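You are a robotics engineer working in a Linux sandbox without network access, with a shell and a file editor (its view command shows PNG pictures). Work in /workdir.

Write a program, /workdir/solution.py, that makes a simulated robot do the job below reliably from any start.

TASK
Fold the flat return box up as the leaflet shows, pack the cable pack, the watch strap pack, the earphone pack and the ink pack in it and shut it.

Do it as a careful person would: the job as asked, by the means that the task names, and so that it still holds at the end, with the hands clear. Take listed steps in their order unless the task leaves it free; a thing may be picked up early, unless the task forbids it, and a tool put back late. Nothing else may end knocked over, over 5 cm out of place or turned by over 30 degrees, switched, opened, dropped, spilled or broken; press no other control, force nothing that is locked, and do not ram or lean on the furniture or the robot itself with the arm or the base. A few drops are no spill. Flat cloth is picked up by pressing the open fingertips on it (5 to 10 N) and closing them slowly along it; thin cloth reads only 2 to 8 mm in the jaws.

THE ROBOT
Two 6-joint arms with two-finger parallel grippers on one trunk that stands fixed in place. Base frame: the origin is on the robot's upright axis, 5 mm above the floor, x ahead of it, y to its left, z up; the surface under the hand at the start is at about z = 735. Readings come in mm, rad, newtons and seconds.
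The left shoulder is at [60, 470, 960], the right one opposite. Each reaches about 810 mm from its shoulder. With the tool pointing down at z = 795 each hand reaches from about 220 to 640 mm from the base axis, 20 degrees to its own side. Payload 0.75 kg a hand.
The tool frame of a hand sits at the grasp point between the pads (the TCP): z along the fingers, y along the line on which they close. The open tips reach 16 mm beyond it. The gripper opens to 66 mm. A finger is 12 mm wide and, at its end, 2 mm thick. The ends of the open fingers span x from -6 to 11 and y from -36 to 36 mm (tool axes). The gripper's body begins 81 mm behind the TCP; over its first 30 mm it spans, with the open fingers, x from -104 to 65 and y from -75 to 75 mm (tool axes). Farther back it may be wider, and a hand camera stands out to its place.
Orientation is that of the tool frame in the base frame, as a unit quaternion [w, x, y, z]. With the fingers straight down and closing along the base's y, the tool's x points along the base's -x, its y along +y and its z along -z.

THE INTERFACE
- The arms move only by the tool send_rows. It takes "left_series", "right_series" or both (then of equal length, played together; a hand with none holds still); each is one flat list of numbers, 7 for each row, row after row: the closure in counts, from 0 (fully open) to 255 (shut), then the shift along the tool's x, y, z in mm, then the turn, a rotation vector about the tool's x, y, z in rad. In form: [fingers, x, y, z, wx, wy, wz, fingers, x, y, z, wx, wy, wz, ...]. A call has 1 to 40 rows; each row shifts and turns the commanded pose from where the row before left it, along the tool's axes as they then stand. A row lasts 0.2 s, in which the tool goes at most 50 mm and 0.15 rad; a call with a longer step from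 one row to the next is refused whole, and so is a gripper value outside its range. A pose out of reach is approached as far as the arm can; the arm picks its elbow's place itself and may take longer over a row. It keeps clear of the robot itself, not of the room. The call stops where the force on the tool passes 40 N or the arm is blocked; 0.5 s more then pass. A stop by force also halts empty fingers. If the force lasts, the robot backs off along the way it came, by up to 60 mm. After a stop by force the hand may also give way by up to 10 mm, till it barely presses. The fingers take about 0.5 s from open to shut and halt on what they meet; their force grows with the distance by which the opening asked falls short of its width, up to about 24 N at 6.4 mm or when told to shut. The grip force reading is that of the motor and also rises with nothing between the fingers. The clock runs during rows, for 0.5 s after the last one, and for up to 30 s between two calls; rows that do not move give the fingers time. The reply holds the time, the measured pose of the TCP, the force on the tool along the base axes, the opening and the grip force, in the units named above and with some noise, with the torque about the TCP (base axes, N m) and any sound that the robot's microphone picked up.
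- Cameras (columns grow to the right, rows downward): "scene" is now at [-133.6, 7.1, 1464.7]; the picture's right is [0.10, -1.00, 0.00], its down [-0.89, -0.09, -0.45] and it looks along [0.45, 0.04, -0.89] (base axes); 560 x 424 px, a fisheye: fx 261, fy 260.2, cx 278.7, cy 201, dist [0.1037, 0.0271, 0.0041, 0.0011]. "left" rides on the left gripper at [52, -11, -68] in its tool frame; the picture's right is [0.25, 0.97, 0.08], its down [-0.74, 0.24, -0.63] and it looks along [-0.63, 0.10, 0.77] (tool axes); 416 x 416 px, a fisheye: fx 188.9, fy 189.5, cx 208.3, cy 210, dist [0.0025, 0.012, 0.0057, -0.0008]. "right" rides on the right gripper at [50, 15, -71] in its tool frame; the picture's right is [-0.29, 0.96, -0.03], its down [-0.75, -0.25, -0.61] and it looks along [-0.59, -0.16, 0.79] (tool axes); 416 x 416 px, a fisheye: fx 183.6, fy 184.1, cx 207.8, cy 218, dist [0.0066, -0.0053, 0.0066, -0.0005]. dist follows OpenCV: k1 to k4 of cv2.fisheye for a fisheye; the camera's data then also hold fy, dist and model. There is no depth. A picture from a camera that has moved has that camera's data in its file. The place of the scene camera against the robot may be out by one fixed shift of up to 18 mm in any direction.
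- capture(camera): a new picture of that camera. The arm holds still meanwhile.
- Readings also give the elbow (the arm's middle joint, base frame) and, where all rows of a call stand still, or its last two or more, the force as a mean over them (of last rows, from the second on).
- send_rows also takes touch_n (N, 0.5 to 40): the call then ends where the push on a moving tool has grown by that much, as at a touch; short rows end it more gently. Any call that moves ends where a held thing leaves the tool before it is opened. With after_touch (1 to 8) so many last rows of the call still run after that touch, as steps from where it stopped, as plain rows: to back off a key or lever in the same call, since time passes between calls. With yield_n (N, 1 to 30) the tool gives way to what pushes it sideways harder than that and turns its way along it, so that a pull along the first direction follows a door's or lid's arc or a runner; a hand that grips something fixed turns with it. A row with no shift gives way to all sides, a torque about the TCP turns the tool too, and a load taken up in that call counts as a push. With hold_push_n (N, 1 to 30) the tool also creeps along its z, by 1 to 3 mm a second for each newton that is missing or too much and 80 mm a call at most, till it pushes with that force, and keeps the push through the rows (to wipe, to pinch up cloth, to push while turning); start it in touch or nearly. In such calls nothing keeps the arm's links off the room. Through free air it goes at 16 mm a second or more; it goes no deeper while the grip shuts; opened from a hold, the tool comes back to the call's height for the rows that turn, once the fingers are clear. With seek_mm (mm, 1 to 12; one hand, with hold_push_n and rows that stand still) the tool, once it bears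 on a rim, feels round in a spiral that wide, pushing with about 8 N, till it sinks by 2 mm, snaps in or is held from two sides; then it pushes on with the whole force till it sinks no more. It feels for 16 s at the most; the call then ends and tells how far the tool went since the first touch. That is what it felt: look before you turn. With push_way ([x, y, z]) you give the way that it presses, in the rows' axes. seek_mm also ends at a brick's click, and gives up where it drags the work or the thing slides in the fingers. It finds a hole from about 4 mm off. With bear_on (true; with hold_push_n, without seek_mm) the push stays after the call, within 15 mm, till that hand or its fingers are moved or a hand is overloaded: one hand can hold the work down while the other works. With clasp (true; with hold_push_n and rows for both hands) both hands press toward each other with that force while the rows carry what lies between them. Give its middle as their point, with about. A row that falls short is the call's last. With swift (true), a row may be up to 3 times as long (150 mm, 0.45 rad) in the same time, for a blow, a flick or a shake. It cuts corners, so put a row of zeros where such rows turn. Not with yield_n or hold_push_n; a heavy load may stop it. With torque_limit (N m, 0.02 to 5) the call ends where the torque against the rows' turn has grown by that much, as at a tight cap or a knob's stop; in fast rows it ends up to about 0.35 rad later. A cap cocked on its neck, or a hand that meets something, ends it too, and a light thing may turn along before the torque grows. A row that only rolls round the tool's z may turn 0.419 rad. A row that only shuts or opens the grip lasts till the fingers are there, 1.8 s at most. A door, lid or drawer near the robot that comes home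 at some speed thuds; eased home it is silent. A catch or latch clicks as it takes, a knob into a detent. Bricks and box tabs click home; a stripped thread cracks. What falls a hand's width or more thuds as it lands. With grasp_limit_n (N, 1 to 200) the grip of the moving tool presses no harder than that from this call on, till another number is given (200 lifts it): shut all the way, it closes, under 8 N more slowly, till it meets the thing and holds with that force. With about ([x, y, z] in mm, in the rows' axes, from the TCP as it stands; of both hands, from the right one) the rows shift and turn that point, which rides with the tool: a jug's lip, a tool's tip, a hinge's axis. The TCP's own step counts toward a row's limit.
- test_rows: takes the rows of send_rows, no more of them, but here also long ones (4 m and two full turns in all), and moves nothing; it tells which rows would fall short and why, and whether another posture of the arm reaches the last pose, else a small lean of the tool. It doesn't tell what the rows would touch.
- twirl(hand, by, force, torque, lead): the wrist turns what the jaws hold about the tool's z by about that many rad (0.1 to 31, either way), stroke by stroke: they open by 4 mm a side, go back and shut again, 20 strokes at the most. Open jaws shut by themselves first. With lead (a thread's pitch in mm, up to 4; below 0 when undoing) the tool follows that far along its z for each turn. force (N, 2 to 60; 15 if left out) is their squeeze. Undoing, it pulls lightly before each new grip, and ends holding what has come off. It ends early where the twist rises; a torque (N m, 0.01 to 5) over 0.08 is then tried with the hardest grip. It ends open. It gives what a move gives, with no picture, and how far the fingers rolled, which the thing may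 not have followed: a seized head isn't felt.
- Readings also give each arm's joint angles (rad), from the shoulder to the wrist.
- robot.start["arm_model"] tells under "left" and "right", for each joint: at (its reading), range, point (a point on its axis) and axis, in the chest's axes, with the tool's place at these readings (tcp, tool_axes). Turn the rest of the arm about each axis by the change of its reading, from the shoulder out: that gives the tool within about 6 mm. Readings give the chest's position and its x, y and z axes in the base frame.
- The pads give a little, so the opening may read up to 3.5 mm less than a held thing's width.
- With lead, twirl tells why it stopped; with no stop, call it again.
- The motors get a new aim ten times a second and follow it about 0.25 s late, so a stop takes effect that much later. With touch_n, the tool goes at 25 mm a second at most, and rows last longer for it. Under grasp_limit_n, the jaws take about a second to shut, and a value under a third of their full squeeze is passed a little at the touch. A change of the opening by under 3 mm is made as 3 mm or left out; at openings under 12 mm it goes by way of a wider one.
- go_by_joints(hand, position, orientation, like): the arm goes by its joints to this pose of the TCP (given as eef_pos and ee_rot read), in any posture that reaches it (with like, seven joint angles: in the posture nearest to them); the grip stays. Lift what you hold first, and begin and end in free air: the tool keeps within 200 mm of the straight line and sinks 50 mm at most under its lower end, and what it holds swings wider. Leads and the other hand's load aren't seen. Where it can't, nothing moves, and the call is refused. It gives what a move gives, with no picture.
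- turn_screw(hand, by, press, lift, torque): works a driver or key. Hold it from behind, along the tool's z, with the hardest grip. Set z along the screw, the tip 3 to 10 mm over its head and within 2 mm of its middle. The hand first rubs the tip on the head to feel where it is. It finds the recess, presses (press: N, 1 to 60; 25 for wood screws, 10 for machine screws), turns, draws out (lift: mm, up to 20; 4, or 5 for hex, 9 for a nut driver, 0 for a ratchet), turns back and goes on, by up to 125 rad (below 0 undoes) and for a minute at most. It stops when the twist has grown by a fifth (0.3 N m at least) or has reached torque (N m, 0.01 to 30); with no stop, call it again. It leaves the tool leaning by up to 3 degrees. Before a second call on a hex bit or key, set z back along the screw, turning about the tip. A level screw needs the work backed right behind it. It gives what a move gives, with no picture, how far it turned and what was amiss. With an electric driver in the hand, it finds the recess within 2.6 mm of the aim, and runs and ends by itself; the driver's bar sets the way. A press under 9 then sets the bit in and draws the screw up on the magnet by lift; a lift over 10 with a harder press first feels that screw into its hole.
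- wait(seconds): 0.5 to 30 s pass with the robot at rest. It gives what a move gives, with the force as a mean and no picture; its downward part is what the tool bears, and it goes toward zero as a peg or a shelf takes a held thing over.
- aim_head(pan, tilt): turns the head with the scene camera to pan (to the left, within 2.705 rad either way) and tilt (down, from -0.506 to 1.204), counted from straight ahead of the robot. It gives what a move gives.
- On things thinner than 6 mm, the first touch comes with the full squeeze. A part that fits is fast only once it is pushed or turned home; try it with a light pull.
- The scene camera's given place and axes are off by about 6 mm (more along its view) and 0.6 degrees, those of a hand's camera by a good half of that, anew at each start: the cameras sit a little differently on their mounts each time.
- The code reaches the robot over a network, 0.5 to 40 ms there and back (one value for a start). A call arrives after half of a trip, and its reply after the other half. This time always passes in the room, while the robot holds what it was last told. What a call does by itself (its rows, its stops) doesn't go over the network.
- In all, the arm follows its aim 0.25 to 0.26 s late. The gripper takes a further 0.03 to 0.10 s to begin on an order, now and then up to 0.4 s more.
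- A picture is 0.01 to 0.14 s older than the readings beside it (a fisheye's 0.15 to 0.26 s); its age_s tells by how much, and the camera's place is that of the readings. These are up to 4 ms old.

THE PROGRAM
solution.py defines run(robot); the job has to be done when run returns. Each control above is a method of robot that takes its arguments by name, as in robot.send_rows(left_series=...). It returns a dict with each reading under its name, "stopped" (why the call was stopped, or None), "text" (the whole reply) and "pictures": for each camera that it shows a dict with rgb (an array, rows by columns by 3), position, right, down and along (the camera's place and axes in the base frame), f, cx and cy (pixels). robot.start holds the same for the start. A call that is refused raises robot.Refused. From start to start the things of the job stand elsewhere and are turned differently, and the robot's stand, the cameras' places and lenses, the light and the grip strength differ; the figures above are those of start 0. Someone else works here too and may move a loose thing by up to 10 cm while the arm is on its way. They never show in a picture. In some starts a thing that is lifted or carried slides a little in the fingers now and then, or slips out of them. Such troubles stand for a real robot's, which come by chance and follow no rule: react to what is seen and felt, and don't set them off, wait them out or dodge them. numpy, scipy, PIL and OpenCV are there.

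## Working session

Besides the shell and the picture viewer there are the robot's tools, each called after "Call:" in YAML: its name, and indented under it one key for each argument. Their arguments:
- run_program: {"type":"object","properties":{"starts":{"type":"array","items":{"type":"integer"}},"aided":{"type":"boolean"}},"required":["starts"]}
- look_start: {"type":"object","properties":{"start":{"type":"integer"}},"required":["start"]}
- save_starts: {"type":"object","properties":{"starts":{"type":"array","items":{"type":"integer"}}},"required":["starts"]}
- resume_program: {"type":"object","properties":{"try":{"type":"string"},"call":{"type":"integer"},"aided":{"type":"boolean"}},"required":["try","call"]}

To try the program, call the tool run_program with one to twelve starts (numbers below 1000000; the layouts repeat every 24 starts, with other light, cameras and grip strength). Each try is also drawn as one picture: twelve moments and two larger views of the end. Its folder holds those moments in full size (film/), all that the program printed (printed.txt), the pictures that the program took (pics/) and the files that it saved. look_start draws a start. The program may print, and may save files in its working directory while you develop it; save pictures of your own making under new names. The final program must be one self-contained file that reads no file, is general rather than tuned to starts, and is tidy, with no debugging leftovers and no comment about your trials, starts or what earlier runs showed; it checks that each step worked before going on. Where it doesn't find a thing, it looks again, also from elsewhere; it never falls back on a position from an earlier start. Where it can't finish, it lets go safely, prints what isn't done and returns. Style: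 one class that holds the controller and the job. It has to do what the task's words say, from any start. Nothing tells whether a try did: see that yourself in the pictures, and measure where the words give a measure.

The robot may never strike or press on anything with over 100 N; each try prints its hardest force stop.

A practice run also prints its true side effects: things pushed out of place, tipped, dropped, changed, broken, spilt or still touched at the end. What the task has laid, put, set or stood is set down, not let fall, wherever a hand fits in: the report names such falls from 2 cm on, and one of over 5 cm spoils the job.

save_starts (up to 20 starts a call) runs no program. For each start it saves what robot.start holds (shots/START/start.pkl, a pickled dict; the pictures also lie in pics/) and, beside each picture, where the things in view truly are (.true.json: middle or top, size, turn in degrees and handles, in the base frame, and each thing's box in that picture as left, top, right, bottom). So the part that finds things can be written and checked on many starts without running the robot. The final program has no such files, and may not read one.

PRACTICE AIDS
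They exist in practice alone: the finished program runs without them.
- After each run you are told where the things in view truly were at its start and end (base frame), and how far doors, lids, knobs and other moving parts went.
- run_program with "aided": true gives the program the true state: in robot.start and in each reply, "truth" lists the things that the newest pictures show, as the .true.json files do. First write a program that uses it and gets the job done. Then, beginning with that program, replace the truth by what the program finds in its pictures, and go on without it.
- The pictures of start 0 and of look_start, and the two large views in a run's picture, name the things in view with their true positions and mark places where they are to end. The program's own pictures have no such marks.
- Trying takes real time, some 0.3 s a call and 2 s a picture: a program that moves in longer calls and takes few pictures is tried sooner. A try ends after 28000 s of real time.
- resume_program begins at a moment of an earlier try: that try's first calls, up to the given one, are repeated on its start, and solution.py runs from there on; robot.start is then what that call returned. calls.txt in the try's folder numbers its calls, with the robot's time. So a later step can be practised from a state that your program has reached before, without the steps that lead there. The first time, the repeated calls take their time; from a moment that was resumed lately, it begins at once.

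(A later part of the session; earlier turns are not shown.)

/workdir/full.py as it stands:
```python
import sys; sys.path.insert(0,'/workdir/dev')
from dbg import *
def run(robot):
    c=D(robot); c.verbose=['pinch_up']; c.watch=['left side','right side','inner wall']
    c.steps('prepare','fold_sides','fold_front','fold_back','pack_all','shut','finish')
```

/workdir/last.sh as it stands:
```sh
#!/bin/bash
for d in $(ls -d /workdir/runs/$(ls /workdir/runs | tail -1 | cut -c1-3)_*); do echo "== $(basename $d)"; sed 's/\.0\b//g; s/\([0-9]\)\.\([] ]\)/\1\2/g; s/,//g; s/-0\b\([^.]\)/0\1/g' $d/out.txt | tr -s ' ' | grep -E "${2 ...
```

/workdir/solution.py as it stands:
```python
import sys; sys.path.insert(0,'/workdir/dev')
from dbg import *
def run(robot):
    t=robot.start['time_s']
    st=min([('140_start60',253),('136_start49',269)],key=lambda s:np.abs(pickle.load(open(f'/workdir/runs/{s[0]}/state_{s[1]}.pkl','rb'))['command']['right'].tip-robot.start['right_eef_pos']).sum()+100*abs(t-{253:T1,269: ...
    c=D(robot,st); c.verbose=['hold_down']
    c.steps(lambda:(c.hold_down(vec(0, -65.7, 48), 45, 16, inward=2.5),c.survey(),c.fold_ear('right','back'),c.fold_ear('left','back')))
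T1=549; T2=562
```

Call:
resume_program:
  try: "140_start60"
  call: 253
  aided: true

```text
start 60: the program ran to its end; ended at 623 s after 30 calls; force stops 0; side effects: flat box roll is still touched; picture: runs/144_start60/film.png
truly, at the start (base frame, mm): flat return box middle [344.0, -212.0, 739.0], turned 178.0 degrees; cable pack middle [387.0, 178.0, 751.0], turned 19.0 degrees; flat return box inside top [344.0, -214.0, 740.0], turned 178.0 degrees; watch strap pack middle [409.0, 99.0, 750.0], turned 111.0 degrees; earphone pack middle [281.0, 157.0, 752.0], turned 93.0 degrees; ink pack middle [289.0, 90.0, 750.0], turned 150.0 degrees; flat return box front wall middle [348.0, -121.0, 739.0], turned to -0.0 degrees (shut 90.0, open 0.0); flat return box wall top middle [349.0, -95.0, 739.0], turned to -0.0 degrees (shut 90.0, open 0.0); flat return box inner wall middle [349.0, -69.0, 739.0], turned to 0.0 degrees (shut 90.0, open 0.0); flat return box right front ear middle [239.0, -114.0, 739.0], turned to -0.0 degrees (shut 90.0, open 0.0); flat return box left front ear middle [457.0, -122.0, 739.0], turned to -0.0 degrees (shut 90.0, open 0.0); flat return box right side middle [235.0, -209.0, 739.0], turned to 0.0 degrees (shut 90.0, open 0.0); flat return box left side middle [453.0, -216.0, 739.0], turned to 0.0 degrees (shut 90.0, open 0.0); goods tray middle [335.0, 132.0, 743.0], turned -81.0 degrees; flat return box back wall middle [341.0, -304.0, 739.0], turned to -0.0 degrees (shut 90.0, open 0.0); flat return box right back ear middle [232.0, -300.0, 739.0], turned to 0.0 degrees (shut 90.0, open 0.0)
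truly, at the end (base frame, mm): flat return box middle [329.0, -148.0, 739.0], turned -167.0 degrees; cable pack middle [380.0, 184.0, 751.0], turned 18.0 degrees; flat return box inside top [329.0, -150.0, 740.0], turned -167.0 degrees; watch strap pack middle [402.0, 105.0, 750.0], turned 111.0 degrees; earphone pack middle [275.0, 165.0, 752.0], turned 93.0 degrees; ink pack middle [281.0, 97.0, 750.0], turned 150.0 degrees; flat return box wall top middle [315.0, -84.0, 784.0], turned to 81.9 degrees (shut 90.0, open 0.0); flat return box front wall middle [314.0, -81.0, 762.0], turned to 89.8 degrees (shut 90.0, open 0.0); flat return box inner wall middle [315.0, -88.0, 763.0], turned to 97.1 degrees (shut 90.0, open 0.0); flat return box left front ear middle [371.0, -71.0, 762.0], turned to 89.6 degrees (shut 90.0, open 0.0); flat return box right front ear middle [258.0, -97.0, 762.0], turned to 89.6 degrees (shut 90.0, open 0.0); flat return box right side middle [244.0, -168.0, 762.0], turned to 89.4 degrees (shut 90.0, open 0.0); flat return box left side middle [414.0, -129.0, 762.0], turned to 89.0 degrees (shut 90.0, open 0.0); flat return box right back ear middle [284.0, -227.0, 762.0], turned to 88.6 degrees (shut 90.0, open 0.0); flat return box left back ear middle [404.0, -199.0, 762.0], turned to 89.8 degrees (shut 90.0, open 0.0); flat return box back wall middle [349.0, -238.0, 739.0], turned to -0.1 degrees (shut 90.0, open 0.0)
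truly, parts that move: flat return box front wall turns from 90 (shut) to 0 (open) degrees: -0 at the start, -0.1 to 90.6 on the way, 89.8 at the end; flat return box wall top turns from 90 (shut) to 0 (open) degrees: -0 at the start, -1.2 to 83.5 on the way, 81.9 at the end; flat return box inner wall turns from 90 (shut) to 0 (open) degrees: 0 at the start, -0.1 to 125.7 on the way, 97.1 at the end; flat return box right front ear turns from 90 (shut) to 0 (open) degrees: -0 at the start, -24.1 to 153.5 on the way, 89.6 at the end; flat return box left front ear turns from 90 (shut) to 0 (open) degrees: -0 at the start, -23.1 to 152.2 on the way, 89.6 at the end; flat return box right side turns from 90 (shut) to 0 (open) degrees: 0 at the start, 0 to 144.6 on the way, 89.4 at the end; flat return box left side turns from 90 (shut) to 0 (open) degrees: 0 at the start, 0 to 144.3 on the way, 89 at the end; flat return box back wall turns from 90 (shut) to 0 (open) degrees: -0 at the start, -1.6 to 4.5 on the way, -0.1 at the end
```

```bash
cd /workdir && ./last.sh 40 | cut -c1-200
```

```text
== 144_start60
 254 send r [ 54.6 316.9 219.9] e [ 4 2 -2] g 65.5 0 F [-3 0 0] 
 255 send l [ 3.6 -68.5 55.1] e [ 4 -3 -3] g 0 15 F [ 1 -4 2] 
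 258 send l [ -2.9 -65.7 49 ] e [-3 0 1] g 0 15 F [-2 5 20] 
260 563s [ 327 -150 -168] e 0 3 0 110/14
271 591s [ 327 -150 -167] e 0 1 0 133/8 rbe=89(89)
283 622s [ 327 -149 -167] e 0 0 0 127/7 lbe=91(90)
MARK 283 x 622
TIGHT None
```

```bash
cd /workdir && cat t26.py | head -30; python t26.py 136 | cut -c1-220; python t26.py 140 | cut -c1-220; cp full.py solution.py
```

```text
import glob,re,sys,numpy as np
for f in sorted(glob.glob(f'runs/{sys.argv[1]}_*/out.txt')):
    L=open(f).read().split('\n'); cur=[]; box=''
    for l in L:
        m=re.match(r'\s+(\d+) send r \[(.*?)\] e \[(.*?)\] g (\S+) (\S+) F \[(.*?)\] (.*)',l)
        if m: cur.append((np.array(m[2].split(),float),np.array(m[3].split(),float),float(m[4]),np.array(m[6].split(),float),m[7])); continue
        m=re.match(r'(\d+) \d+s \[(.*?)\] e (\S+ \S+)',l)
        if m:
            nb=np.array(m[2].split(),float).astype(int)
            if len(cur)>=7:
                p=cur[0][0]; k=int(abs(p[1])>abs(p[0])); sg=np.sign(p[k]); name='iw' if k else 'ls' if sg<0 else 'rs'
                a=cur[-4]; b=cur[-3]
                print(f[14:16],m[1],name,*box,'moved',*(nb-box),'| touch pin %.0f'%(abs(cur[1][0][k])-cur[1][2]/2),'pin %.0f out %.0f z %.1f g %.1f F %.0f %.0f'%(abs(a[0][k])-a[2]/2,abs(a[0][k])+a[2]/2,a[0][2],a[2],a[3][k]*sg,a[3][2]),'| end g %.0f F %.0f'%(b[2],b[3][2]),re.search(name+r'(\S+)',b[4])[1])
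            cur=[]; box=nb
44 69 rs 427 -214 -164 moved 6 0 0 | touch pin 82 pin 82 out 131 z 0.1 g 49.0 F -2 23 | end g 42 F 23 49
44 123 ls 343 -292 -52 moved 9 -5 1 | touch pin 78 pin 76 out 124 z -0.1 g 48.0 F 4 25 | end g 35 F 13 6
44 135 ls 352 -297 -51 moved 8 -7 1 | touch pin 78 pin 74 out 125 z -0.0 g 50.6 F 3 27 | end g 41 F 20 55
44 212 iw 359 -301 9 moved 0 1 0 | touch pin 113 pin 117 out 166 z -0.9 g 48.3 F 6 22 | end g 45 F 20 33
45 64 rs 420 -272 -199 moved 11 -3 0 | touch pin 80 pin 77 out 127 z 1.2 g 49.6 F -1 26 | end g 42 F 17 49
45 113 ls 346 -295 -52 moved 8 -3 1 | touch pin 80 pin 79 out 128 z 1.3 g 49.3 F 4 33 | end g 34 F 21 0
45 125 ls 354 -298 -51 moved 11 -8 1 | touch pin 76 pin 74 out 125 z 0.9 g 51.0 F 5 25 | end g 44 F 21 51
45 195 iw 361 -302 9 moved 0 0 0 | touch pin 109 pin 114 out 165 z 0.2 g 51.6 F 7 29 | end g 46 F 26 38
46 66 rs 408 -301 -67 moved -2 6 -1 | touch pin 78 pin 76 out 126 z -0.0 g 49.8 F 4 28 | end g 34 F 17 8
46 76 rs 406 -295 -68 moved -1 9 -1 | touch pin 77 pin 77 out 125 z 0.0 g 47.9 F 4 29 | end g 42 F 22 56
46 120 ls 346 -298 -52 moved 8 -10 2 | touch pin 77 pin 73 out 122 z 0.1 g 49.2 F 4 29 | end g 42 F 20 48
46 190 iw 363 -305 10 moved 0 0 0 | touch pin 111 pin 117 out 164 z 0.1 g 47.2 F 6 21 | end g 44 F 22 45
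47 64 rs 489 -247 -121 moved 5 6 0 | touch pin 76 pin 79 out 129 z 1.2 g 50.5 F 9 26 | end g 47 F 25 54
47 106 ls 345 -295 -53 moved 6 -7 2 | touch pin 78 pin 78 out 128 z 1.1 g 49.6 F 6 26 | end g 42 F 22 49
47 175 iw 365 -306 9 moved 0 1 1 | touch pin 110 pin 114 out 166 z 0.9 g 51.9 F 6 28 | end g 44 F 19 41
48 58 rs 333 -184 -73 moved 0 10 0 | touch pin 76 pin 78 out 128 z 0.2 g 49.5 F 4 22 | end g 44 F 22 52
48 99 ls 343 -295 -52 moved 11 -8 2 | touch pin 76 pin 75 out 122 z -0.1 g 46.8 F 6 28 | end g 42 F 22 49
48 170 iw 361 -304 9 moved 0 2 0 | touch pin 109 pin 113 out 164 z -0.6 g 51.1 F 7 25 | end g 46 F 20 16
49 70 rs 343 -189 -106 moved 6 11 0 | touch pin 78 pin 77 out 126 z 1.7 g 49.1 F 1 28 | end g 42 F 24 49
49 113 ls 343 -295 -53 moved 8 -3 2 | touch pin 79 pin 78 out 127 z 1.8 g 49.1 F 4 32 | end g 34 F 16 0
49 127 ls 351 -298 -51 moved 3 -5 1 | touch pin 78 pin 77 out 128 z 1.5 g 51.1 F 3 35 | end g 34 F 11 6
49 138 ls 354 -303 -50 moved 4 -4 1 | touch pin 80 pin 80 out 127 z 1.7 g 47.6 F 3 28 | end g 42 F 21 53
49 205 iw 364 -306 10 moved 0 1 0 | touch pin 112 pin 114 out 165 z 1.0 g 51.5 F 6 31 | end g 45 F 20 35
50 65 rs 447 -270 -133 moved 9 8 1 | touch pin 79 pin 80 out 130 z -0.2 g 49.5 F 1 24 | end g 43 F 26 52
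50 104 ls 346 -297 -53 moved 8 -7 2 | touch pin 77 pin 76 out 124 z -0.2 g 48.6 F 5 32 | end g 42 F 25 47
50 176 iw 364 -303 9 moved 0 1 -1 | touch pin 110 pin 114 out 165 z -0.5 g 50.4 F 7 32 | end g 45 F 21 37
55 64 rs 479 -290 -195 moved 11 -1 -1 | touch pin 77 pin 78 out 128 z 1.8 g 50.0 F 1 28 | end g 42 F 25 49
55 115 ls 344 -297 -52 moved 8 -7 1 | touch pin 78 pin 76 out 125 z 1.9 g 49.2 F 4 30 | end g 34 F 17 0
55 128 ls 352 -304 -51 moved 7 -5 1 | touch pin 78 pin 79 out 128 z 1.9 g 49.8 F 3 33 | end g 34 F 18 0
55 140 ls 359 -309 -50 moved 6 -6 0 | touch pin 80 pin 79 out 127 z 1.8 g 47.5 F 3 30 | end g 42 F 23 48
55 208 iw 370 -309 8 moved 0 1 0 | touch pin 111 pin 112 out 164 z 1.5 g 51.0 F 4 25 | end g 45 F 21 29
48 58 rs 333 -185 -73 moved -1 15 0 | touch pin 78 pin 75 out 124 z -2.0 g 49.1 F 3 25 | end g 42 F 21 50
48 104 ls 431 -301 -10 moved 7 1 0 | touch pin 81 pin 81 out 130 z -2.3 g 48.8 F -1 32 | end g 43 F 25 50
48 182 iw 366 -306 9 moved 0 1 -1 | touch pin 114 pin 116 out 165 z -3.1 g 48.8 F 4 30 | end g 35 F 28 36
49 70 rs 343 -189 -106 moved 4 9 0 | touch pin 79 pin 79 out 129 z 1.8 g 49.9 F 1 30 | end g 43 F 23 50
49 120 ls 428 -302 -9 moved 10 1 0 | touch pin 79 pin 79 out 128 z 1.7 g 48.4 F 0 25 | end g 42 F 24 49
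49 191 iw 365 -304 10 moved 1 0 0 | touch pin 114 pin 118 out 165 z 1.4 g 46.8 F 6 27 | end g 44 F 23 45
51 76 rs 398 -148 -184 moved 5 0 0 | touch pin 80 pin 80 out 130 z -0.8 g 49.6 F 0 30 | end g 44 F 24 51
51 133 ls 430 -299 -10 moved 6 2 1 | touch pin 80 pin 81 out 130 z -1.3 g 49.3 F -2 26 | end g 42 F 25 50
51 205 iw 366 -304 10 moved 0 0 0 | touch pin 114 pin 123 out 165 z -2.5 g 42.2 F 7 24 | end g 40 F 21 46
55 65 rs 480 -290 -195 moved 4 0 0 | touch pin 79 pin 82 out 131 z 1.8 g 49.5 F 1 24 | end g 42 F 22 48
55 118 ls 429 -299 -10 moved 7 1 0 | touch pin 79 pin 80 out 130 z 1.9 g 50.2 F 1 28 | end g 42 F 24 49
55 188 iw 365 -301 10 moved 0 0 0 | touch pin 112 pin 116 out 165 z 1.7 g 48.5 F 5 24 | end g 44 F 22 42
60 70 rs 388 -212 -184 moved 10 -1 -1 | touch pin 76 pin 79 out 129 z 0.5 g 50.4 F 4 22 | end g 43 F 25 51
60 123 ls 429 -301 -10 moved 11 0 -1 | touch pin 77 pin 79 out 129 z -0.0 g 49.7 F 4 27 | end g 42 F 22 49
60 189 iw 364 -302 9 moved 0 0 0 | touch pin 112 pin 117 out 166 z -0.5 g 49.0 F 8 30 | end g 44 F 20 42
```

Call:
run_program:
  starts: [58,123,146,153,108,142,147,116]
  aided: true

```text
start 58: the program ran to its end; ended at 809 s after 359 calls; force stops 0; side effects: goods tray was pushed out of place; flat box front is still touched; flat box roll is still touched; picture: runs/145_start58/film.png
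truly, at the start (base frame, mm): flat return box middle [336.0, -281.0, 734.0], turned -57.0 degrees; cable pack middle [353.0, 91.0, 745.0], turned 114.0 degrees; flat return box inside top [337.0, -280.0, 736.0], turned -57.0 degrees; watch strap pack middle [392.0, 7.0, 746.0], turned 148.0 degrees; earphone pack middle [290.0, 37.0, 746.0], turned -76.0 degrees; ink pack middle [322.0, -28.0, 746.0], turned -178.0 degrees; goods tray middle [339.0, 31.0, 739.0], turned -66.0 degrees; flat return box back wall middle [413.0, -231.0, 734.0], turned to -0.0 degrees (shut 90.0, open 0.0); flat return box left side middle [277.0, -189.0, 734.0], turned to 0.0 degrees (shut 90.0, open 0.0); flat return box front wall middle [258.0, -331.0, 734.0], turned to -0.0 degrees (shut 90.0, open 0.0); flat return box left back ear middle [353.0, -140.0, 734.0], turned to 0.0 degrees (shut 90.0, open 0.0); flat return box wall top middle [237.0, -345.0, 734.0], turned to -0.0 degrees (shut 90.0, open 0.0); flat return box right side middle [395.0, -373.0, 734.0], turned to 0.0 degrees (shut 90.0, open 0.0); flat return box left front ear middle [197.0, -240.0, 734.0], turned to -0.0 degrees (shut 90.0, open 0.0); flat return box right back ear middle [471.0, -323.0, 734.0], turned to 0.0 degrees (shut 90.0, open 0.0); flat return box inner wall middle [215.0, -358.0, 734.0], turned to 0.0 degrees (shut 90.0, open 0.0)
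truly, at the end (base frame, mm): flat return box middle [325.0, -144.0, 734.0], turned -170.0 degrees; cable pack middle [336.0, 229.0, 745.0], turned 113.0 degrees; flat return box inside top [326.0, -146.0, 736.0], turned -170.0 degrees; watch strap pack middle [373.0, 144.0, 746.0], turned 146.0 degrees; earphone pack middle [272.0, 177.0, 746.0], turned -78.0 degrees; ink pack middle [302.0, 112.0, 746.0], turned -180.0 degrees; flat return box inner wall middle [314.0, -83.0, 758.0], turned to 101.1 degrees (shut 90.0, open 0.0); flat return box front wall middle [313.0, -76.0, 757.0], turned to 89.5 degrees (shut 90.0, open 0.0); flat return box wall top middle [313.0, -79.0, 780.0], turned to 77.7 degrees (shut 90.0, open 0.0); flat return box left side middle [410.0, -128.0, 757.0], turned to 90.8 degrees (shut 90.0, open 0.0); flat return box left back ear middle [397.0, -198.0, 756.0], turned to 88.9 degrees (shut 90.0, open 0.0); flat return box back wall middle [341.0, -231.0, 745.0], turned to 29.6 degrees (shut 90.0, open 0.0); flat return box right side middle [240.0, -160.0, 757.0], turned to 90.4 degrees (shut 90.0, open 0.0); flat return box right back ear middle [277.0, -220.0, 756.0], turned to 88.5 degrees (shut 90.0, open 0.0); flat return box right lid wing middle [275.0, -316.0, 802.0], turned to 95.8 degrees (shut 90.0, open 0.0); flat return box lid middle [355.0, -306.0, 786.0], turned to -1.9 degrees (shut 90.0, open 0.0)
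truly, parts that move: flat return box back wall turns from 90 (shut) to 0 (open) degrees: -0 at the start, -1.4 to 81 on the way, 29.6 at the end; flat return box left side turns from 90 (shut) to 0 (open) degrees: 0 at the start, 0 to 146 on the way, 90.8 at the end; flat return box front wall turns from 90 (shut) to 0 (open) degrees: -0 at the start, -0.1 to 90.6 on the way, 89.5 at the end; flat return box left back ear turns from 90 (shut) to 0 (open) degrees: 0 at the start, -27.7 to 153.9 on the way, 88.9 at the end; flat return box wall top turns from 90 (shut) to 0 (open) degrees: -0 at the start, -1.7 to 85.8 on the way, 77.7 at the end; flat return box right side turns from 90 (shut) to 0 (open) degrees: 0 at the start, 0 to 143 on the way, 90.4 at the end; flat return box left front ear turns from 90 (shut) to 0 (open) degrees: -0 at the start, -27.8 to 152.7 on the way, 89.6 at the end; flat return box right back ear turns from 90 (shut) to 0 (open) degrees: 0 at the start, -14.6 to 153.1 on the way, 88.5 at the end

start 123: the program ran to its end; ended at 1303 s after 635 calls; force stops 0; side effects: none; picture: runs/145_start123/film.png
truly, at the start (base frame, mm): flat return box middle [336.0, -150.0, 745.0], turned 178.0 degrees; cable pack middle [326.0, 67.0, 756.0], turned 176.0 degrees; flat return box inside top [336.0, -151.0, 746.0], turned 178.0 degrees; watch strap pack middle [352.0, 150.0, 756.0], turned -91.0 degrees; earphone pack middle [420.0, 80.0, 758.0], turned -179.0 degrees; ink pack middle [449.0, 161.0, 757.0], turned -91.0 degrees; goods tray middle [391.0, 103.0, 749.0], turned 88.0 degrees; flat return box front wall middle [339.0, -58.0, 745.0], turned to -0.0 degrees (shut 90.0, open 0.0); flat return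 box right front ear middle [230.0, -52.0, 745.0], turned to -0.0 degrees (shut 90.0, open 0.0); flat return box wall top middle [340.0, -32.0, 745.0], turned to -0.0 degrees (shut 90.0, open 0.0); flat return box inner wall middle [340.0, -7.0, 745.0], turned to 0.0 degrees (shut 90.0, open 0.0); flat return box right side middle [227.0, -147.0, 745.0], turned to 0.0 degrees (shut 90.0, open 0.0); flat return box left front ear middle [448.0, -59.0, 745.0], turned to -0.0 degrees (shut 90.0, open 0.0); flat return box back wall middle [334.0, -241.0, 745.0], turned to -0.0 degrees (shut 90.0, open 0.0); flat return box right back ear middle [225.0, -238.0, 745.0], turned to 0.0 degrees (shut 90.0, open 0.0); flat return box left side middle [445.0, -153.0, 745.0], turned to 0.0 degrees (shut 90.0, open 0.0)
truly, at the end (base frame, mm): flat return box middle [434.0, -290.0, 745.0], turned -123.0 degrees; ink pack middle [435.0, -242.0, 756.0], turned -31.0 degrees; flat return box right lid wing middle [393.0, -360.0, 778.0], turned to 96.1 degrees (shut 90.0, open 0.0); flat return box right side middle [387.0, -363.0, 767.0], turned to 89.6 degrees (shut 90.0, open 0.0); flat return box lid middle [440.0, -295.0, 794.0], turned to 89.1 degrees (shut 90.0, open 0.0); flat return box wall top middle [378.0, -255.0, 790.0], turned to 89.0 degrees (shut 90.0, open 0.0); flat return box lid flap middle [386.0, -259.0, 781.0], turned to 89.5 degrees (shut 90.0, open 0.0); flat return box inner wall middle [382.0, -257.0, 768.0], turned to 90.1 degrees (shut 90.0, open 0.0); goods tray middle [389.0, 105.0, 749.0], turned 87.0 degrees; flat return box front wall middle [376.0, -253.0, 767.0], turned to 89.3 degrees (shut 90.0, open 0.0); red t-shirt middle [627.0, 354.0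, 780.0], its own corners (two of the hem, then the upper outer ends) [[560.0, 364.0, 748.0], [620.0, 354.0, 749.0], [655.0, 261.0, 750.0], [574.0, 419.0, 748.0]], the middle of its top edge [727.0, 323.0, 749.0], 19% lying open; returns basket middle [635.0, 345.0, 773.0], turned -94.0 degrees
truly, parts that move: flat return box front wall turns from 90 (shut) to 0 (open) degrees: -0 at the start, -0.1 to 90.6 on the way, 89.3 at the end; flat return box right front ear turns from 90 (shut) to 0 (open) degrees: -0 at the start, -27.8 to 154.4 on the way, 89.6 at the end; flat return box wall top turns from 90 (shut) to 0 (open) degrees: -0 at the start, -0 to 91.4 on the way, 89 at the end; flat return box inner wall turns from 90 (shut) to 0 (open) degrees: 0 at the start, -0.2 to 128.1 on the way, 90.1 at the end; flat return box right side turns from 90 (shut) to 0 (open) degrees: 0 at the start, 0 to 148 on the way, 89.6 at the end; flat return box left front ear turns from 90 (shut) to 0 (open) degrees: -0 at the start, -22.5 to 153.4 on the way, 89.6 at the end; flat return box back wall turns from 90 (shut) to 0 (open) degrees: -0 at the start, -0.7 to 90.6 on the way, 86.9 at the end; flat return box right back ear turns from 90 (shut) to 0 (open) degrees: 0 at the start, -27.8 to 152.3 on the way, 89.3 at the end

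start 146: the program ran to its end; ended at 1195 s after 566 calls; force stops 0; side effects: none; picture: runs/145_start146/film.png
truly, at the start (base frame, mm): flat return box middle [451.0, -268.0, 745.0], turned -133.0 degrees; cable pack middle [393.0, -22.0, 756.0], turned -171.0 degrees; flat return box inside top [452.0, -269.0, 747.0], turned -133.0 degrees; watch strap pack middle [329.0, 12.0, 756.0], turned 2.0 degrees; earphone pack middle [486.0, 44.0, 758.0], turned 75.0 degrees; ink pack middle [422.0, 102.0, 757.0], turned 129.0 degrees; flat return box right side middle [377.0, -349.0, 745.0], turned to 0.0 degrees (shut 90.0, open 0.0); flat return box right front ear middle [308.0, -285.0, 745.0], turned to -0.0 degrees (shut 90.0, open 0.0); goods tray middle [404.0, 31.0, 750.0], turned 125.0 degrees; flat return box front wall middle [384.0, -206.0, 745.0], turned to -0.0 degrees (shut 90.0, open 0.0); flat return box wall top middle [364.0, -189.0, 745.0], turned to -0.0 degrees (shut 90.0, open 0.0); flat return box inner wall middle [346.0, -171.0, 745.0], turned to 0.0 degrees (shut 90.0, open 0.0); flat return box right back ear middle [445.0, -410.0, 745.0], turned to 0.0 degrees (shut 90.0, open 0.0); flat return box back wall middle [519.0, -330.0, 745.0], turned to -0.0 degrees (shut 90.0, open 0.0); flat return box left front ear middle [455.0, -124.0, 745.0], turned to -0.0 degrees (shut 90.0, open 0.0); flat return box left side middle [525.0, -188.0, 745.0], turned to 0.0 degrees (shut 90.0, open 0.0)
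truly, at the end (base frame, mm): flat return box inside top [426.0, -305.0, 747.0], turned -123.0 degrees; ink pack middle [426.0, -252.0, 756.0], turned 149.0 degrees; flat return box right lid wing middle [384.0, -374.0, 776.0], turned to 94.9 degrees (shut 90.0, open 0.0); flat return box right side middle [377.0, -377.0, 768.0], turned to 89.5 degrees (shut 90.0, open 0.0); flat return box lid middle [431.0, -308.0, 792.0], turned to 91.2 degrees (shut 90.0, open 0.0); flat return box wall top middle [370.0, -268.0, 791.0], turned to 89.5 degrees (shut 90.0, open 0.0); flat return box lid flap middle [377.0, -273.0, 776.0], turned to 88.0 degrees (shut 90.0, open 0.0); flat return box inner wall middle [373.0, -270.0, 768.0], turned to 89.6 degrees (shut 90.0, open 0.0); flat return box front wall middle [367.0, -266.0, 768.0], turned to 89.3 degrees (shut 90.0, open 0.0); flat return box left side middle [473.0, -232.0, 768.0], turned to 89.5 degrees (shut 90.0, open 0.0); goods tray middle [407.0, 31.0, 750.0], turned 125.0 degrees; red t-shirt middle [664.0, 284.0, 781.0], its own corners (two of the hem, then the upper outer ends) [[596.0, 291.0, 750.0], [657.0, 284.0, 750.0], [697.0, 193.0, 750.0], [607.0, 346.0, 749.0]], the middle of its top edge [766.0, 259.0, 750.0], 19% lying open; returns basket middle [672.0, 275.0, 778.0], turned -90.0 degrees
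truly, parts that move: flat return box right side turns from 90 (shut) to 0 (open) degrees: 0 at the start, 0 to 146.5 on the way, 89.5 at the end; flat return box right front ear turns from 90 (shut) to 0 (open) degrees: -0 at the start, -24.2 to 153.1 on the way, 89.6 at the end; flat return box front wall turns from 90 (shut) to 0 (open) degrees: -0 at the start, -0.1 to 90.6 on the way, 89.3 at the end; flat return box wall top turns from 90 (shut) to 0 (open) degrees: -0 at the start, -0 to 91.7 on the way, 89.5 at the end; flat return box inner wall turns from 90 (shut) to 0 (open) degrees: 0 at the start, -0.2 to 125.4 on the way, 89.6 at the end; flat return box right back ear turns from 90 (shut) to 0 (open) degrees: 0 at the start, -24.6 to 151.8 on the way, 89.3 at the end; flat return box back wall turns from 90 (shut) to 0 (open) degrees: -0 at the start, -0.7 to 90.6 on the way, 87.1 at the end; flat return box left front ear turns from 90 (shut) to 0 (open) degrees: -0 at the start, -27.7 to 152 on the way, 89.6 at the end

start 153: the program ran to its end; ended at 1185 s after 567 calls; force stops 0; side effects: none; picture: runs/145_start153/film.png
truly, at the start (base frame, mm): flat return box middle [369.0, -105.0, 738.0], turned -104.0 degrees; cable pack middle [306.0, 94.0, 749.0], turned -79.0 degrees; flat return box inside top [371.0, -106.0, 739.0], turned -104.0 degrees; watch strap pack middle [308.0, 174.0, 749.0], turned 147.0 degrees; earphone pack middle [417.0, 98.0, 750.0], turned -119.0 degrees; ink pack middle [388.0, 170.0, 750.0], turned 52.0 degrees; goods tray middle [352.0, 139.0, 742.0], turned 89.0 degrees; flat return box front wall middle [280.0, -83.0, 738.0], turned to -0.0 degrees (shut 90.0, open 0.0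); flat return box wall top middle [255.0, -77.0, 738.0], turned to -0.0 degrees (shut 90.0, open 0.0); flat return box left side middle [396.0, 1.0, 738.0], turned to 0.0 degrees (shut 90.0, open 0.0); flat return box left front ear middle [304.0, 23.0, 738.0], turned to -0.0 degrees (shut 90.0, open 0.0); flat return box inner wall middle [230.0, -71.0, 738.0], turned to 0.0 degrees (shut 90.0, open 0.0); flat return box back wall middle [459.0, -127.0, 738.0], turned to -0.0 degrees (shut 90.0, open 0.0); flat return box right side middle [343.0, -211.0, 738.0], turned to 0.0 degrees (shut 90.0, open 0.0); flat return box right front ear middle [252.0, -189.0, 738.0], turned to -0.0 degrees (shut 90.0, open 0.0); flat return box left back ear middle [484.0, -22.0, 738.0], turned to 0.0 degrees (shut 90.0, open 0.0)
truly, at the end (base frame, mm): flat return box middle [428.0, -306.0, 738.0], turned -122.0 degrees; cable pack middle [477.0, -288.0, 749.0], turned -30.0 degrees; ink pack middle [431.0, -255.0, 750.0], turned 149.0 degrees; flat return box right lid wing middle [388.0, -375.0, 772.0], turned to 95.8 degrees (shut 90.0, open 0.0); flat return box right side middle [381.0, -379.0, 760.0], turned to 89.3 degrees (shut 90.0, open 0.0); flat return box lid middle [434.0, -310.0, 788.0], turned to 88.4 degrees (shut 90.0, open 0.0); flat return box wall top middle [372.0, -270.0, 783.0], turned to 87.3 degrees (shut 90.0, open 0.0); goods tray middle [352.0, 141.0, 742.0], turned 88.0 degrees; flat return box lid flap middle [379.0, -275.0, 775.0], turned to 89.9 degrees (shut 90.0, open 0.0); flat return box inner wall middle [375.0, -272.0, 761.0], turned to 91.8 degrees (shut 90.0, open 0.0); flat return box front wall middle [369.0, -269.0, 760.0], turned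 to 89.3 degrees (shut 90.0, open 0.0); flat return box left back ear middle [517.0, -290.0, 761.0], turned to 89.3 degrees (shut 90.0, open 0.0); flat return box left side middle [475.0, -233.0, 760.0], turned to 89.3 degrees (shut 90.0, open 0.0); red t-shirt middle [595.0, 387.0, 773.0], its own corners (two of the hem, then the upper outer ends) [[528.0, 391.0, 742.0], [589.0, 386.0, 742.0], [632.0, 298.0, 743.0], [537.0, 447.0, 741.0]], the middle of its top edge [698.0, 366.0, 742.0], 19% lying open; returns basket middle [604.0, 379.0, 768.0], turned -88.0 degrees
truly, parts that move: flat return box front wall turns from 90 (shut) to 0 (open) degrees: -0 at the start, -0.1 to 90.6 on the way, 89.3 at the end; flat return box wall top turns from 90 (shut) to 0 (open) degrees: -0 at the start, -2.9 to 89.3 on the way, 87.3 at the end; flat return box left side turns from 90 (shut) to 0 (open) degrees: 0 at the start, 0 to 145 on the way, 89.3 at the end; flat return box left front ear turns from 90 (shut) to 0 (open) degrees: -0 at the start, -25.2 to 152.6 on the way, 89.6 at the end; flat return box inner wall turns from 90 (shut) to 0 (open) degrees: 0 at the start, -0.1 to 128.2 on the way, 91.8 at the end; flat return box back wall turns from 90 (shut) to 0 (open) degrees: -0 at the start, -0.9 to 90.6 on the way, 86.8 at the end; flat return box right side turns from 90 (shut) to 0 (open) degrees: 0 at the start, 0 to 146.5 on the way, 89.3 at the end; flat return box right front ear turns from 90 (shut) to 0 (open) degrees: -0 at the start, -27.9 to 153.6 on the way, 89.6 at the end

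start 108: the program ran to its end; ended at 1236 s after 582 calls; force stops 0; side effects: none; picture: runs/145_start108/film.png
truly, at the start (base frame, mm): flat return box middle [344.0, -212.0, 739.0], turned 178.0 degrees; cable pack middle [387.0, 178.0, 751.0], turned 19.0 degrees; flat return box inside top [344.0, -214.0, 740.0], turned 178.0 degrees; watch strap pack middle [409.0, 99.0, 750.0], turned 111.0 degrees; earphone pack middle [281.0, 157.0, 752.0], turned 93.0 degrees; ink pack middle [289.0, 90.0, 750.0], turned 150.0 degrees; flat return box front wall middle [348.0, -121.0, 739.0], turned to -0.0 degrees (shut 90.0, open 0.0); flat return box wall top middle [349.0, -95.0, 739.0], turned to -0.0 degrees (shut 90.0, open 0.0); flat return box inner wall middle [349.0, -69.0, 739.0], turned to 0.0 degrees (shut 90.0, open 0.0); flat return box right front ear middle [239.0, -114.0, 739.0], turned to -0.0 degrees (shut 90.0, open 0.0); flat return box right side middle [235.0, -209.0, 739.0], turned to 0.0 degrees (shut 90.0, open 0.0); flat return box left front ear middle [457.0, -122.0, 739.0], turned to -0.0 degrees (shut 90.0, open 0.0); goods tray middle [335.0, 132.0, 743.0], turned -81.0 degrees; flat return box left side middle [453.0, -216.0, 739.0], turned to 0.0 degrees (shut 90.0, open 0.0); flat return box back wall middle [341.0, -304.0, 739.0], turned to -0.0 degrees (shut 90.0, open 0.0); flat return box right back ear middle [232.0, -300.0, 739.0], turned to 0.0 degrees (shut 90.0, open 0.0)
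truly, at the end (base frame, mm): flat return box middle [431.0, -301.0, 739.0], turned -123.0 degrees; cable pack middle [471.0, -289.0, 750.0], turned 148.0 degrees; flat return box inside top [432.0, -302.0, 740.0], turned -123.0 degrees; earphone pack middle [429.0, -354.0, 751.0], turned 145.0 degrees; ink pack middle [433.0, -244.0, 749.0], turned -31.0 degrees; flat return box right lid wing middle [390.0, -371.0, 769.0], turned to 92.5 degrees (shut 90.0, open 0.0); flat return box right side middle [384.0, -373.0, 762.0], turned to 89.7 degrees (shut 90.0, open 0.0); flat return box right back ear middle [453.0, -388.0, 761.0], turned to 89.4 degrees (shut 90.0, open 0.0); goods tray middle [329.0, 141.0, 743.0], turned -81.0 degrees; flat return box lid middle [437.0, -305.0, 786.0], turned to 91.3 degrees (shut 90.0, open 0.0); flat return box wall top middle [376.0, -264.0, 784.0], turned to 91.3 degrees (shut 90.0, open 0.0); flat return box lid flap middle [383.0, -269.0, 769.0], turned to 87.9 degrees (shut 90.0, open 0.0); flat return box back wall middle [490.0, -339.0, 762.0], turned to 87.1 degrees (shut 90.0, open 0.0); flat return box inner wall middle [379.0, -267.0, 762.0], turned to 87.8 degrees (shut 90.0, open 0.0); flat return box front wall middle [373.0, -263.0, 762.0], turned to 89.3 degrees (shut 90.0, open 0.0); flat return box left back ear middle [520.0, -286.0, 761.0], turned to 89.3 degrees (shut 90.0, open 0.0)
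truly, parts that move: flat return box front wall turns from 90 (shut) to 0 (open) degrees: -0 at the start, -0.2 to 90.7 on the way, 89.3 at the end; flat return box wall top turns from 90 (shut) to 0 (open) degrees: -0 at the start, -2.3 to 93.4 on the way, 91.3 at the end; flat return box inner wall turns from 90 (shut) to 0 (open) degrees: 0 at the start, 0 to 128.5 on the way, 87.8 at the end; flat return box right front ear turns from 90 (shut) to 0 (open) degrees: -0 at the start, -27.9 to 153 on the way, 89.6 at the end; flat return box right side turns from 90 (shut) to 0 (open) degrees: 0 at the start, 0 to 146.4 on the way, 89.7 at the end; flat return box left front ear turns from 90 (shut) to 0 (open) degrees: -0 at the start, -27.9 to 151.6 on the way, 89.6 at the end; flat return box left side turns from 90 (shut) to 0 (open) degrees: 0 at the start, 0 to 146.2 on the way, 89.7 at the end; flat return box back wall turns from 90 (shut) to 0 (open) degrees: -0 at the start, -1.1 to 90.6 on the way, 87.1 at the end

start 142: the program ran to its end; ended at 1199 s after 582 calls; force stops 0; side effects: none; picture: runs/145_start142/film.png
truly, at the start (base frame, mm): flat return box middle [407.0, -302.0, 734.0], turned -66.0 degrees; cable pack middle [433.0, 28.0, 746.0], turned 129.0 degrees; flat return box inside top [408.0, -302.0, 736.0], turned -66.0 degrees; watch strap pack middle [437.0, -52.0, 745.0], turned 100.0 degrees; earphone pack middle [305.0, 40.0, 746.0], turned -170.0 degrees; ink pack middle [308.0, -36.0, 746.0], turned 85.0 degrees; flat return box right side middle [450.0, -402.0, 734.0], turned to 0.0 degrees (shut 90.0, open 0.0); flat return box right back ear middle [534.0, -366.0, 734.0], turned to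 0.0 degrees (shut 90.0, open 0.0); flat return box back wall middle [491.0, -266.0, 734.0], turned to -0.0 degrees (shut 90.0, open 0.0); flat return box right front ear middle [364.0, -440.0, 734.0], turned to -0.0 degrees (shut 90.0, open 0.0); flat return box front wall middle [323.0, -339.0, 734.0], turned to -0.0 degrees (shut 90.0, open 0.0); flat return box right lid wing middle [612.0, -321.0, 734.0], turned to 0.0 degrees (shut 90.0, open 0.0); flat return box lid middle [570.0, -231.0, 734.0], turned to 0.0 degrees (shut 90.0, open 0.0); flat return box wall top middle [299.0, -349.0, 734.0], turned to -0.0 degrees (shut 90.0, open 0.0); flat return box left side middle [363.0, -202.0, 734.0], turned to 0.0 degrees (shut 90.0, open 0.0); flat return box left back ear middle [447.0, -166.0, 734.0], turned to 0.0 degrees (shut 90.0, open 0.0)
truly, at the end (base frame, mm): flat return box middle [434.0, -302.0, 734.0], turned -123.0 degrees; cable pack middle [476.0, -287.0, 745.0], turned 148.0 degrees; flat return box inside top [435.0, -303.0, 736.0], turned -123.0 degrees; watch strap pack middle [394.0, -316.0, 744.0], turned 146.0 degrees; ink pack middle [433.0, -246.0, 746.0], turned 151.0 degrees; flat return box right lid wing middle [392.0, -372.0, 765.0], turned to 93.0 degrees (shut 90.0, open 0.0); flat return box right side middle [386.0, -374.0, 757.0], turned to 89.5 degrees (shut 90.0, open 0.0); flat return box lid middle [440.0, -306.0, 782.0], turned to 90.8 degrees (shut 90.0, open 0.0); flat return box wall top middle [378.0, -266.0, 779.0], turned to 89.4 degrees (shut 90.0, open 0.0); flat return box lid flap middle [385.0, -270.0, 766.0], turned to 88.3 degrees (shut 90.0, open 0.0); flat return box inner wall middle [381.0, -268.0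, 757.0], turned to 89.7 degrees (shut 90.0, open 0.0); flat return box front wall middle [375.0, -264.0, 757.0], turned to 89.3 degrees (shut 90.0, open 0.0); flat return box left side middle [481.0, -229.0, 757.0], turned to 89.5 degrees (shut 90.0, open 0.0); goods tray middle [370.0, -6.0, 739.0], turned -91.0 degrees; red t-shirt middle [622.0, 236.0, 770.0], its own corners (two of the hem, then the upper outer ends) [[554.0, 240.0, 738.0], [615.0, 236.0, 738.0], [660.0, 148.0, 739.0], [563.0, 296.0, 738.0]], the middle of its top edge [725.0, 217.0, 738.0], 19% lying open; returns basket middle [631.0, 228.0, 765.0], turned -88.0 degrees
truly, parts that move: flat return box right side turns from 90 (shut) to 0 (open) degrees: 0 at the start, 0 to 146.7 on the way, 89.5 at the end; flat return box right back ear turns from 90 (shut) to 0 (open) degrees: 0 at the start, -25 to 152.3 on the way, 89.3 at the end; flat return box back wall turns from 90 (shut) to 0 (open) degrees: -0 at the start, -1.3 to 90.6 on the way, 87 at the end; flat return box right front ear turns from 90 (shut) to 0 (open) degrees: -0 at the start, -24.5 to 153.6 on the way, 89.6 at the end; flat return box front wall turns from 90 (shut) to 0 (open) degrees: -0 at the start, -0.1 to 90.7 on the way, 89.3 at the end; flat return box right lid wing turns from 90 (shut) to 0 (open) degrees: 0 at the start, 0 to 172 on the way, 93 at the end; flat return box lid turns from 90 (shut) to 0 (open) degrees: 0 at the start, -2.2 to 92.9 on the way, 90.8 at the end; flat return box wall top turns from 90 (shut) to 0 (open) degrees: -0 at the start, -0 to 91.8 on the way, 89.4 at the end

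start 147: the program ran to its end; ended at 1245 s after 590 calls; force stops 0; side effects: none; picture: runs/145_start147/film.png
truly, at the start (base frame, mm): flat return box middle [336.0, -150.0, 745.0], turned 178.0 degrees; cable pack middle [326.0, 67.0, 756.0], turned 176.0 degrees; flat return box inside top [336.0, -151.0, 746.0], turned 178.0 degrees; watch strap pack middle [352.0, 150.0, 756.0], turned -91.0 degrees; earphone pack middle [420.0, 80.0, 758.0], turned -179.0 degrees; ink pack middle [449.0, 161.0, 757.0], turned -91.0 degrees; flat return box front wall middle [339.0, -58.0, 745.0], turned to -0.0 degrees (shut 90.0, open 0.0); flat return box wall top middle [340.0, -32.0, 745.0], turned to -0.0 degrees (shut 90.0, open 0.0); flat return box right side middle [227.0, -147.0, 745.0], turned to 0.0 degrees (shut 90.0, open 0.0); flat return box back wall middle [334.0, -242.0, 745.0], turned to -0.0 degrees (shut 90.0, open 0.0); flat return box left side middle [445.0, -153.0, 745.0], turned to 0.0 degrees (shut 90.0, open 0.0); flat return box inner wall middle [340.0, -7.0, 745.0], turned to 0.0 degrees (shut 90.0, open 0.0); flat return box right front ear middle [230.0, -52.0, 745.0], turned to -0.0 degrees (shut 90.0, open 0.0); flat return box left front ear middle [448.0, -59.0, 745.0], turned to -0.0 degrees (shut 90.0, open 0.0); flat return box right back ear middle [225.0, -238.0, 745.0], turned to 0.0 degrees (shut 90.0, open 0.0); flat return box left back ear middle [443.0, -244.0, 745.0], turned to 0.0 degrees (shut 90.0, open 0.0)
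truly, at the end (base frame, mm): flat return box inside top [433.0, -309.0, 746.0], turned -123.0 degrees; ink pack middle [431.0, -260.0, 756.0], turned -32.0 degrees; flat return box right lid wing middle [391.0, -378.0, 776.0], turned to 91.7 degrees (shut 90.0, open 0.0); flat return box right side middle [385.0, -380.0, 767.0], turned to 90.3 degrees (shut 90.0, open 0.0); flat return box lid middle [438.0, -312.0, 793.0], turned to 90.4 degrees (shut 90.0, open 0.0); flat return box wall top middle [376.0, -272.0, 790.0], turned to 87.6 degrees (shut 90.0, open 0.0); flat return box lid flap middle [383.0, -277.0, 777.0], turned to 88.6 degrees (shut 90.0, open 0.0); flat return box inner wall middle [379.0, -274.0, 768.0], turned to 91.5 degrees (shut 90.0, open 0.0); flat return box front wall middle [373.0, -270.0, 767.0], turned to 89.3 degrees (shut 90.0, open 0.0); goods tray middle [389.0, 102.0, 749.0], turned 88.0 degrees; flat return box left side middle [478.0, -235.0, 767.0], turned to 89.5 degrees (shut 90.0, open 0.0); red t-shirt middle [627.0, 353.0, 780.0], its own corners (two of the hem, then the upper outer ends) [[560.0, 364.0, 748.0], [620.0, 354.0, 749.0], [655.0, 261.0, 750.0], [574.0, 419.0, 748.0]], the middle of its top edge [727.0, 323.0, 749.0], 19% lying open; returns basket middle [635.0, 344.0, 773.0], turned -94.0 degrees
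truly, parts that move: flat return box front wall turns from 90 (shut) to 0 (open) degrees: -0 at the start, -0.1 to 90.6 on the way, 89.3 at the end; flat return box wall top turns from 90 (shut) to 0 (open) degrees: -0 at the start, -0 to 89.6 on the way, 87.6 at the end; flat return box right side turns from 90 (shut) to 0 (open) degrees: 0 at the start, 0 to 146.4 on the way, 90.3 at the end; flat return box back wall turns from 90 (shut) to 0 (open) degrees: -0 at the start, -0.8 to 90.6 on the way, 87 at the end; flat return box left side turns from 90 (shut) to 0 (open) degrees: 0 at the start, 0 to 145.3 on the way, 89.5 at the end; flat return box inner wall turns from 90 (shut) to 0 (open) degrees: 0 at the start, -0.2 to 126.2 on the way, 91.5 at the end; flat return box right front ear turns from 90 (shut) to 0 (open) degrees: -0 at the start, -27.9 to 153.6 on the way, 89.6 at the end; flat return box left front ear turns from 90 (shut) to 0 (open) degrees: -0 at the start, -25.8 to 153.2 on the way, 89.6 at the end

start 116: the program ran to its end; ended at 240 s after 142 calls; force stops 30, the hardest at 65 N; side effects: goods tray was pushed out of place; picture: runs/145_start116/film.png
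truly, at the start (base frame, mm): flat return box middle [358.0, -400.0, 732.0], turned -163.0 degrees; cable pack middle [387.0, 53.0, 743.0], turned -94.0 degrees; flat return box inside top [359.0, -402.0, 734.0], turned -163.0 degrees; watch strap pack middle [454.0, 55.0, 743.0], turned 179.0 degrees; earphone pack middle [350.0, -51.0, 744.0], turned 62.0 degrees; ink pack middle [420.0, -100.0, 743.0], turned 18.0 degrees; flat return box front wall middle [332.0, -312.0, 732.0], turned to -0.0 degrees (shut 90.0, open 0.0); flat return box right front ear middle [227.0, -342.0, 732.0], turned to -0.0 degrees (shut 90.0, open 0.0); flat return box right side middle [254.0, -432.0, 732.0], turned to 0.0 degrees (shut 90.0, open 0.0); flat return box wall top middle [324.0, -288.0, 732.0], turned to -0.0 degrees (shut 90.0, open 0.0); flat return box inner wall middle [317.0, -263.0, 732.0], turned to 0.0 degrees (shut 90.0, open 0.0); flat return box back wall middle [385.0, -488.0, 732.0], turned to -0.0 degrees (shut 90.0, open 0.0); flat return box right back ear middle [281.0, -519.0, 732.0], turned to 0.0 degrees (shut 90.0, open 0.0); flat return box left front ear middle [435.0, -278.0, 732.0], turned to -0.0 degrees (shut 90.0, open 0.0); flat return box left side middle [463.0, -369.0, 732.0], turned to 0.0 degrees (shut 90.0, open 0.0); flat return box left back ear middle [489.0, -456.0, 732.0], turned to 0.0 degrees (shut 90.0, open 0.0)
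truly, at the end (base frame, mm): flat return box middle [485.0, -220.0, 732.0], turned -173.0 degrees; cable pack middle [349.0, 257.0, 743.0], turned -92.0 degrees; flat return box inside top [485.0, -222.0, 734.0], turned -173.0 degrees; watch strap pack middle [416.0, 261.0, 743.0], turned -179.0 degrees; earphone pack middle [315.0, 152.0, 744.0], turned 64.0 degrees; ink pack middle [386.0, 106.0, 743.0], turned 20.0 degrees; flat return box back wall middle [496.0, -311.0, 732.0], turned to 0.0 degrees (shut 90.0, open 0.0); flat return box left side middle [593.0, -207.0, 732.0], turned to 0.0 degrees (shut 90.0, open 0.0); flat return box left back ear middle [604.0, -297.0, 732.0], turned to 0.0 degrees (shut 90.0, open 0.0); flat return box right side middle [376.0, -234.0, 732.0], turned to 0.0 degrees (shut 90.0, open 0.0); flat return box right back ear middle [388.0, -324.0, 733.0], turned to 1.2 degrees (shut 90.0, open 0.0); flat return box front wall middle [473.0, -129.0, 732.0], turned to -0.0 degrees (shut 90.0, open 0.0); flat return box lid middle [506.0, -397.0, 732.0], turned to 0.0 degrees (shut 90.0, open 0.0); flat return box wall top middle [470.0, -103.0, 732.0], turned to 0.0 degrees (shut 90.0, open 0.0); flat return box left lid wing middle [605.0, -388.0, 732.0], turned to 0.0 degrees (shut 90.0, open 0.0); flat return box left front ear middle [581.0, -113.0, 732.0], turned to 0.0 degrees (shut 90.0, open 0.0)
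truly, parts that move: flat return box front wall turns from 90 (shut) to 0 (open) degrees: -0 at the start, -0 to -0 on the way, -0 at the end; flat return box right front ear turns from 90 (shut) to 0 (open) degrees: -0 at the start, -0 to 0.7 on the way, 0.7 at the end; flat return box right side turns from 90 (shut) to 0 (open) degrees: 0 at the start, -0.1 to 0.1 on the way, 0 at the end; flat return box wall top turns from 90 (shut) to 0 (open) degrees: -0 at the start, -0 to -0 on the way, 0 at the end; flat return box inner wall turns from 90 (shut) to 0 (open) degrees: 0 at the start, 0 to 0 on the way, 0 at the end; flat return box back wall turns from 90 (shut) to 0 (open) degrees: -0 at the start, -0 to -0 on the way, 0 at the end; flat return box right back ear turns from 90 (shut) to 0 (open) degrees: 0 at the start, 0 to 1.3 on the way, 1.2 at the end; flat return box left front ear turns from 90 (shut) to 0 (open) degrees: -0 at the start, -0 to -0 on the way, 0 at the end
```

```bash
cd /workdir && ./last.sh 40 'finish|FAIL|BAD|>>|:|TIGHT' | grep -v 'LEFT$\|click click\|TIGHT None' | cut -c1-200
```

```text
== 145_start108
watch strap pack: it slipped from the fingers
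MARK 582 finish 1236
== 145_start116
 >> 69 send stopped in row 3 (right hand): the force on the tool passed its limit at 59 N (the readings are from after the stop)
 >> 70 send stopped in row 1 (right hand): the force on the tool passed its limit at 61 N (the readings are from after the stop)
 >> 71 send stopped in row 1 (right hand): the force on the tool passed its limit at 50 N (the readings are from after the stop)
 >> 72 send stopped in row 1 (right hand): the force on the tool passed its limit at 48 N (the readings are from after the stop)
right side: a hand doesn't get where it should
 >> 73 send stopped in row 2 (right hand): the force on the tool passed its limit at 47 N (the readings are from after the stop)
 >> 87 send stopped in row 3 (right hand): the force on the tool passed its limit at 47 N (the readings are from after the stop)
 >> 88 send stopped in row 1 (right hand): the force on the tool passed its limit at 48 N (the readings are from after the stop)
 >> 89 send stopped in row 1 (right hand): the force on the tool passed its limit at 48 N (the readings are from after the stop)
 >> 90 send stopped in row 1 (right hand): the force on the tool passed its limit at 51 N (the readings are from after the stop)
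right side: a hand doesn't get where it should
 >> 91 send stopped in row 2 (right hand): the force on the tool passed its limit at 54 N (the readings are from after the stop)
 >> 99 send stopped in row 3 (right hand): the force on the tool passed its limit at 60 N (the readings are from after the stop)
 >> 100 send stopped in row 1 (right hand): the force on the tool passed its limit at 50 N (the readings are from after the stop)
 >> 101 send stopped in row 1 (right hand): the force on the tool passed its limit at 50 N (the readings are from after the stop)
 >> 102 send stopped in row 1 (right hand): the force on the tool passed its limit at 48 N (the readings are from after the stop)
right side: a hand doesn't get where it should
 >> 103 send stopped in row 2 (right hand): the force on the tool passed its limit at 50 N (the readings are from after the stop)
 >> 111 send stopped in row 3 (right hand): the force on the tool passed its limit at 58 N (the readings are from after the stop)
 >> 112 send stopped in row 1 (right hand): the force on the tool passed its limit at 50 N (the readings are from after the stop)
 >> 113 send stopped in row 1 (right hand): the force on the tool passed its limit at 49 N (the readings are from after the stop)
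 >> 114 send stopped in row 1 (right hand): the force on the tool passed its limit at 48 N (the readings are from after the stop)
right side: a hand doesn't get where it should
 >> 115 send stopped in row 2 (right hand): the force on the tool passed its limit at 50 N (the readings are from after the stop)
 >> 123 send stopped in row 3 (right hand): the force on the tool passed its limit at 65 N (the readings are from after the stop)
 >> 124 send stopped in row 1 (right hand): the force on the tool passed its limit at 64 N (the readings are from after the stop)
 >> 125 send stopped in row 1 (right hand): the force on the tool passed its limit at 49 N (the readings are from after the stop)
 >> 126 send stopped in row 1 (right hand): the force on the tool passed its limit at 50 N (the readings are from after the stop)
right side: a hand doesn't get where it should
 >> 127 send stopped in row 2 (right hand): the force on the tool passed its limit at 48 N (the readings are from after the stop)
 >> 135 send stopped in row 3 (right hand): the force on the tool passed its limit at 49 N (the readings are from after the stop)
 >> 136 send stopped in row 1 (right hand): the force on the tool passed its limit at 63 N (the readings are from after the stop)
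 >> 137 send stopped in row 1 (right hand): the force on the tool passed its limit at 49 N (the readings are from after the stop)
 >> 138 send stopped in row 1 (right hand): the force on the tool passed its limit at 58 N (the readings are from after the stop)
right side: a hand doesn't get where it should
 >> 139 send stopped in row 2 (right hand): the force on the tool passed its limit at 51 N (the readings are from after the stop)
FAIL 142 RuntimeError("the right side doesn't stay folded") [('steps' 77) ('fold_sides' 1090) ('fold_side' 1083) ('bend' 929) ('require' 255)]
TIGHT {('right' 4 'pinch_up'): 0.011}
== 145_start123
earphone pack: a finger is blocked
ink pack: it slipped from the fingers
MARK 635 finish 1303
== 145_start142
ink pack: it slipped from the fingers
MARK 582 finish 1198
== 145_start146
MARK 566 finish 1195
== 145_start147
MARK 590 finish 1245
== 145_start153
MARK 567 finish 1185
== 145_start58
left wing: the card isn't in the fingers
left wing: the card isn't in the fingers
FAIL 359 RuntimeError("the left wing doesn't stay folded") [('steps' 77) ('fold_back' 1284) ('fold_wing' 1261) ('bend' 929) ('require' 255)]
TIGHT {('left' 1 'hold_down'): 0.034}
```

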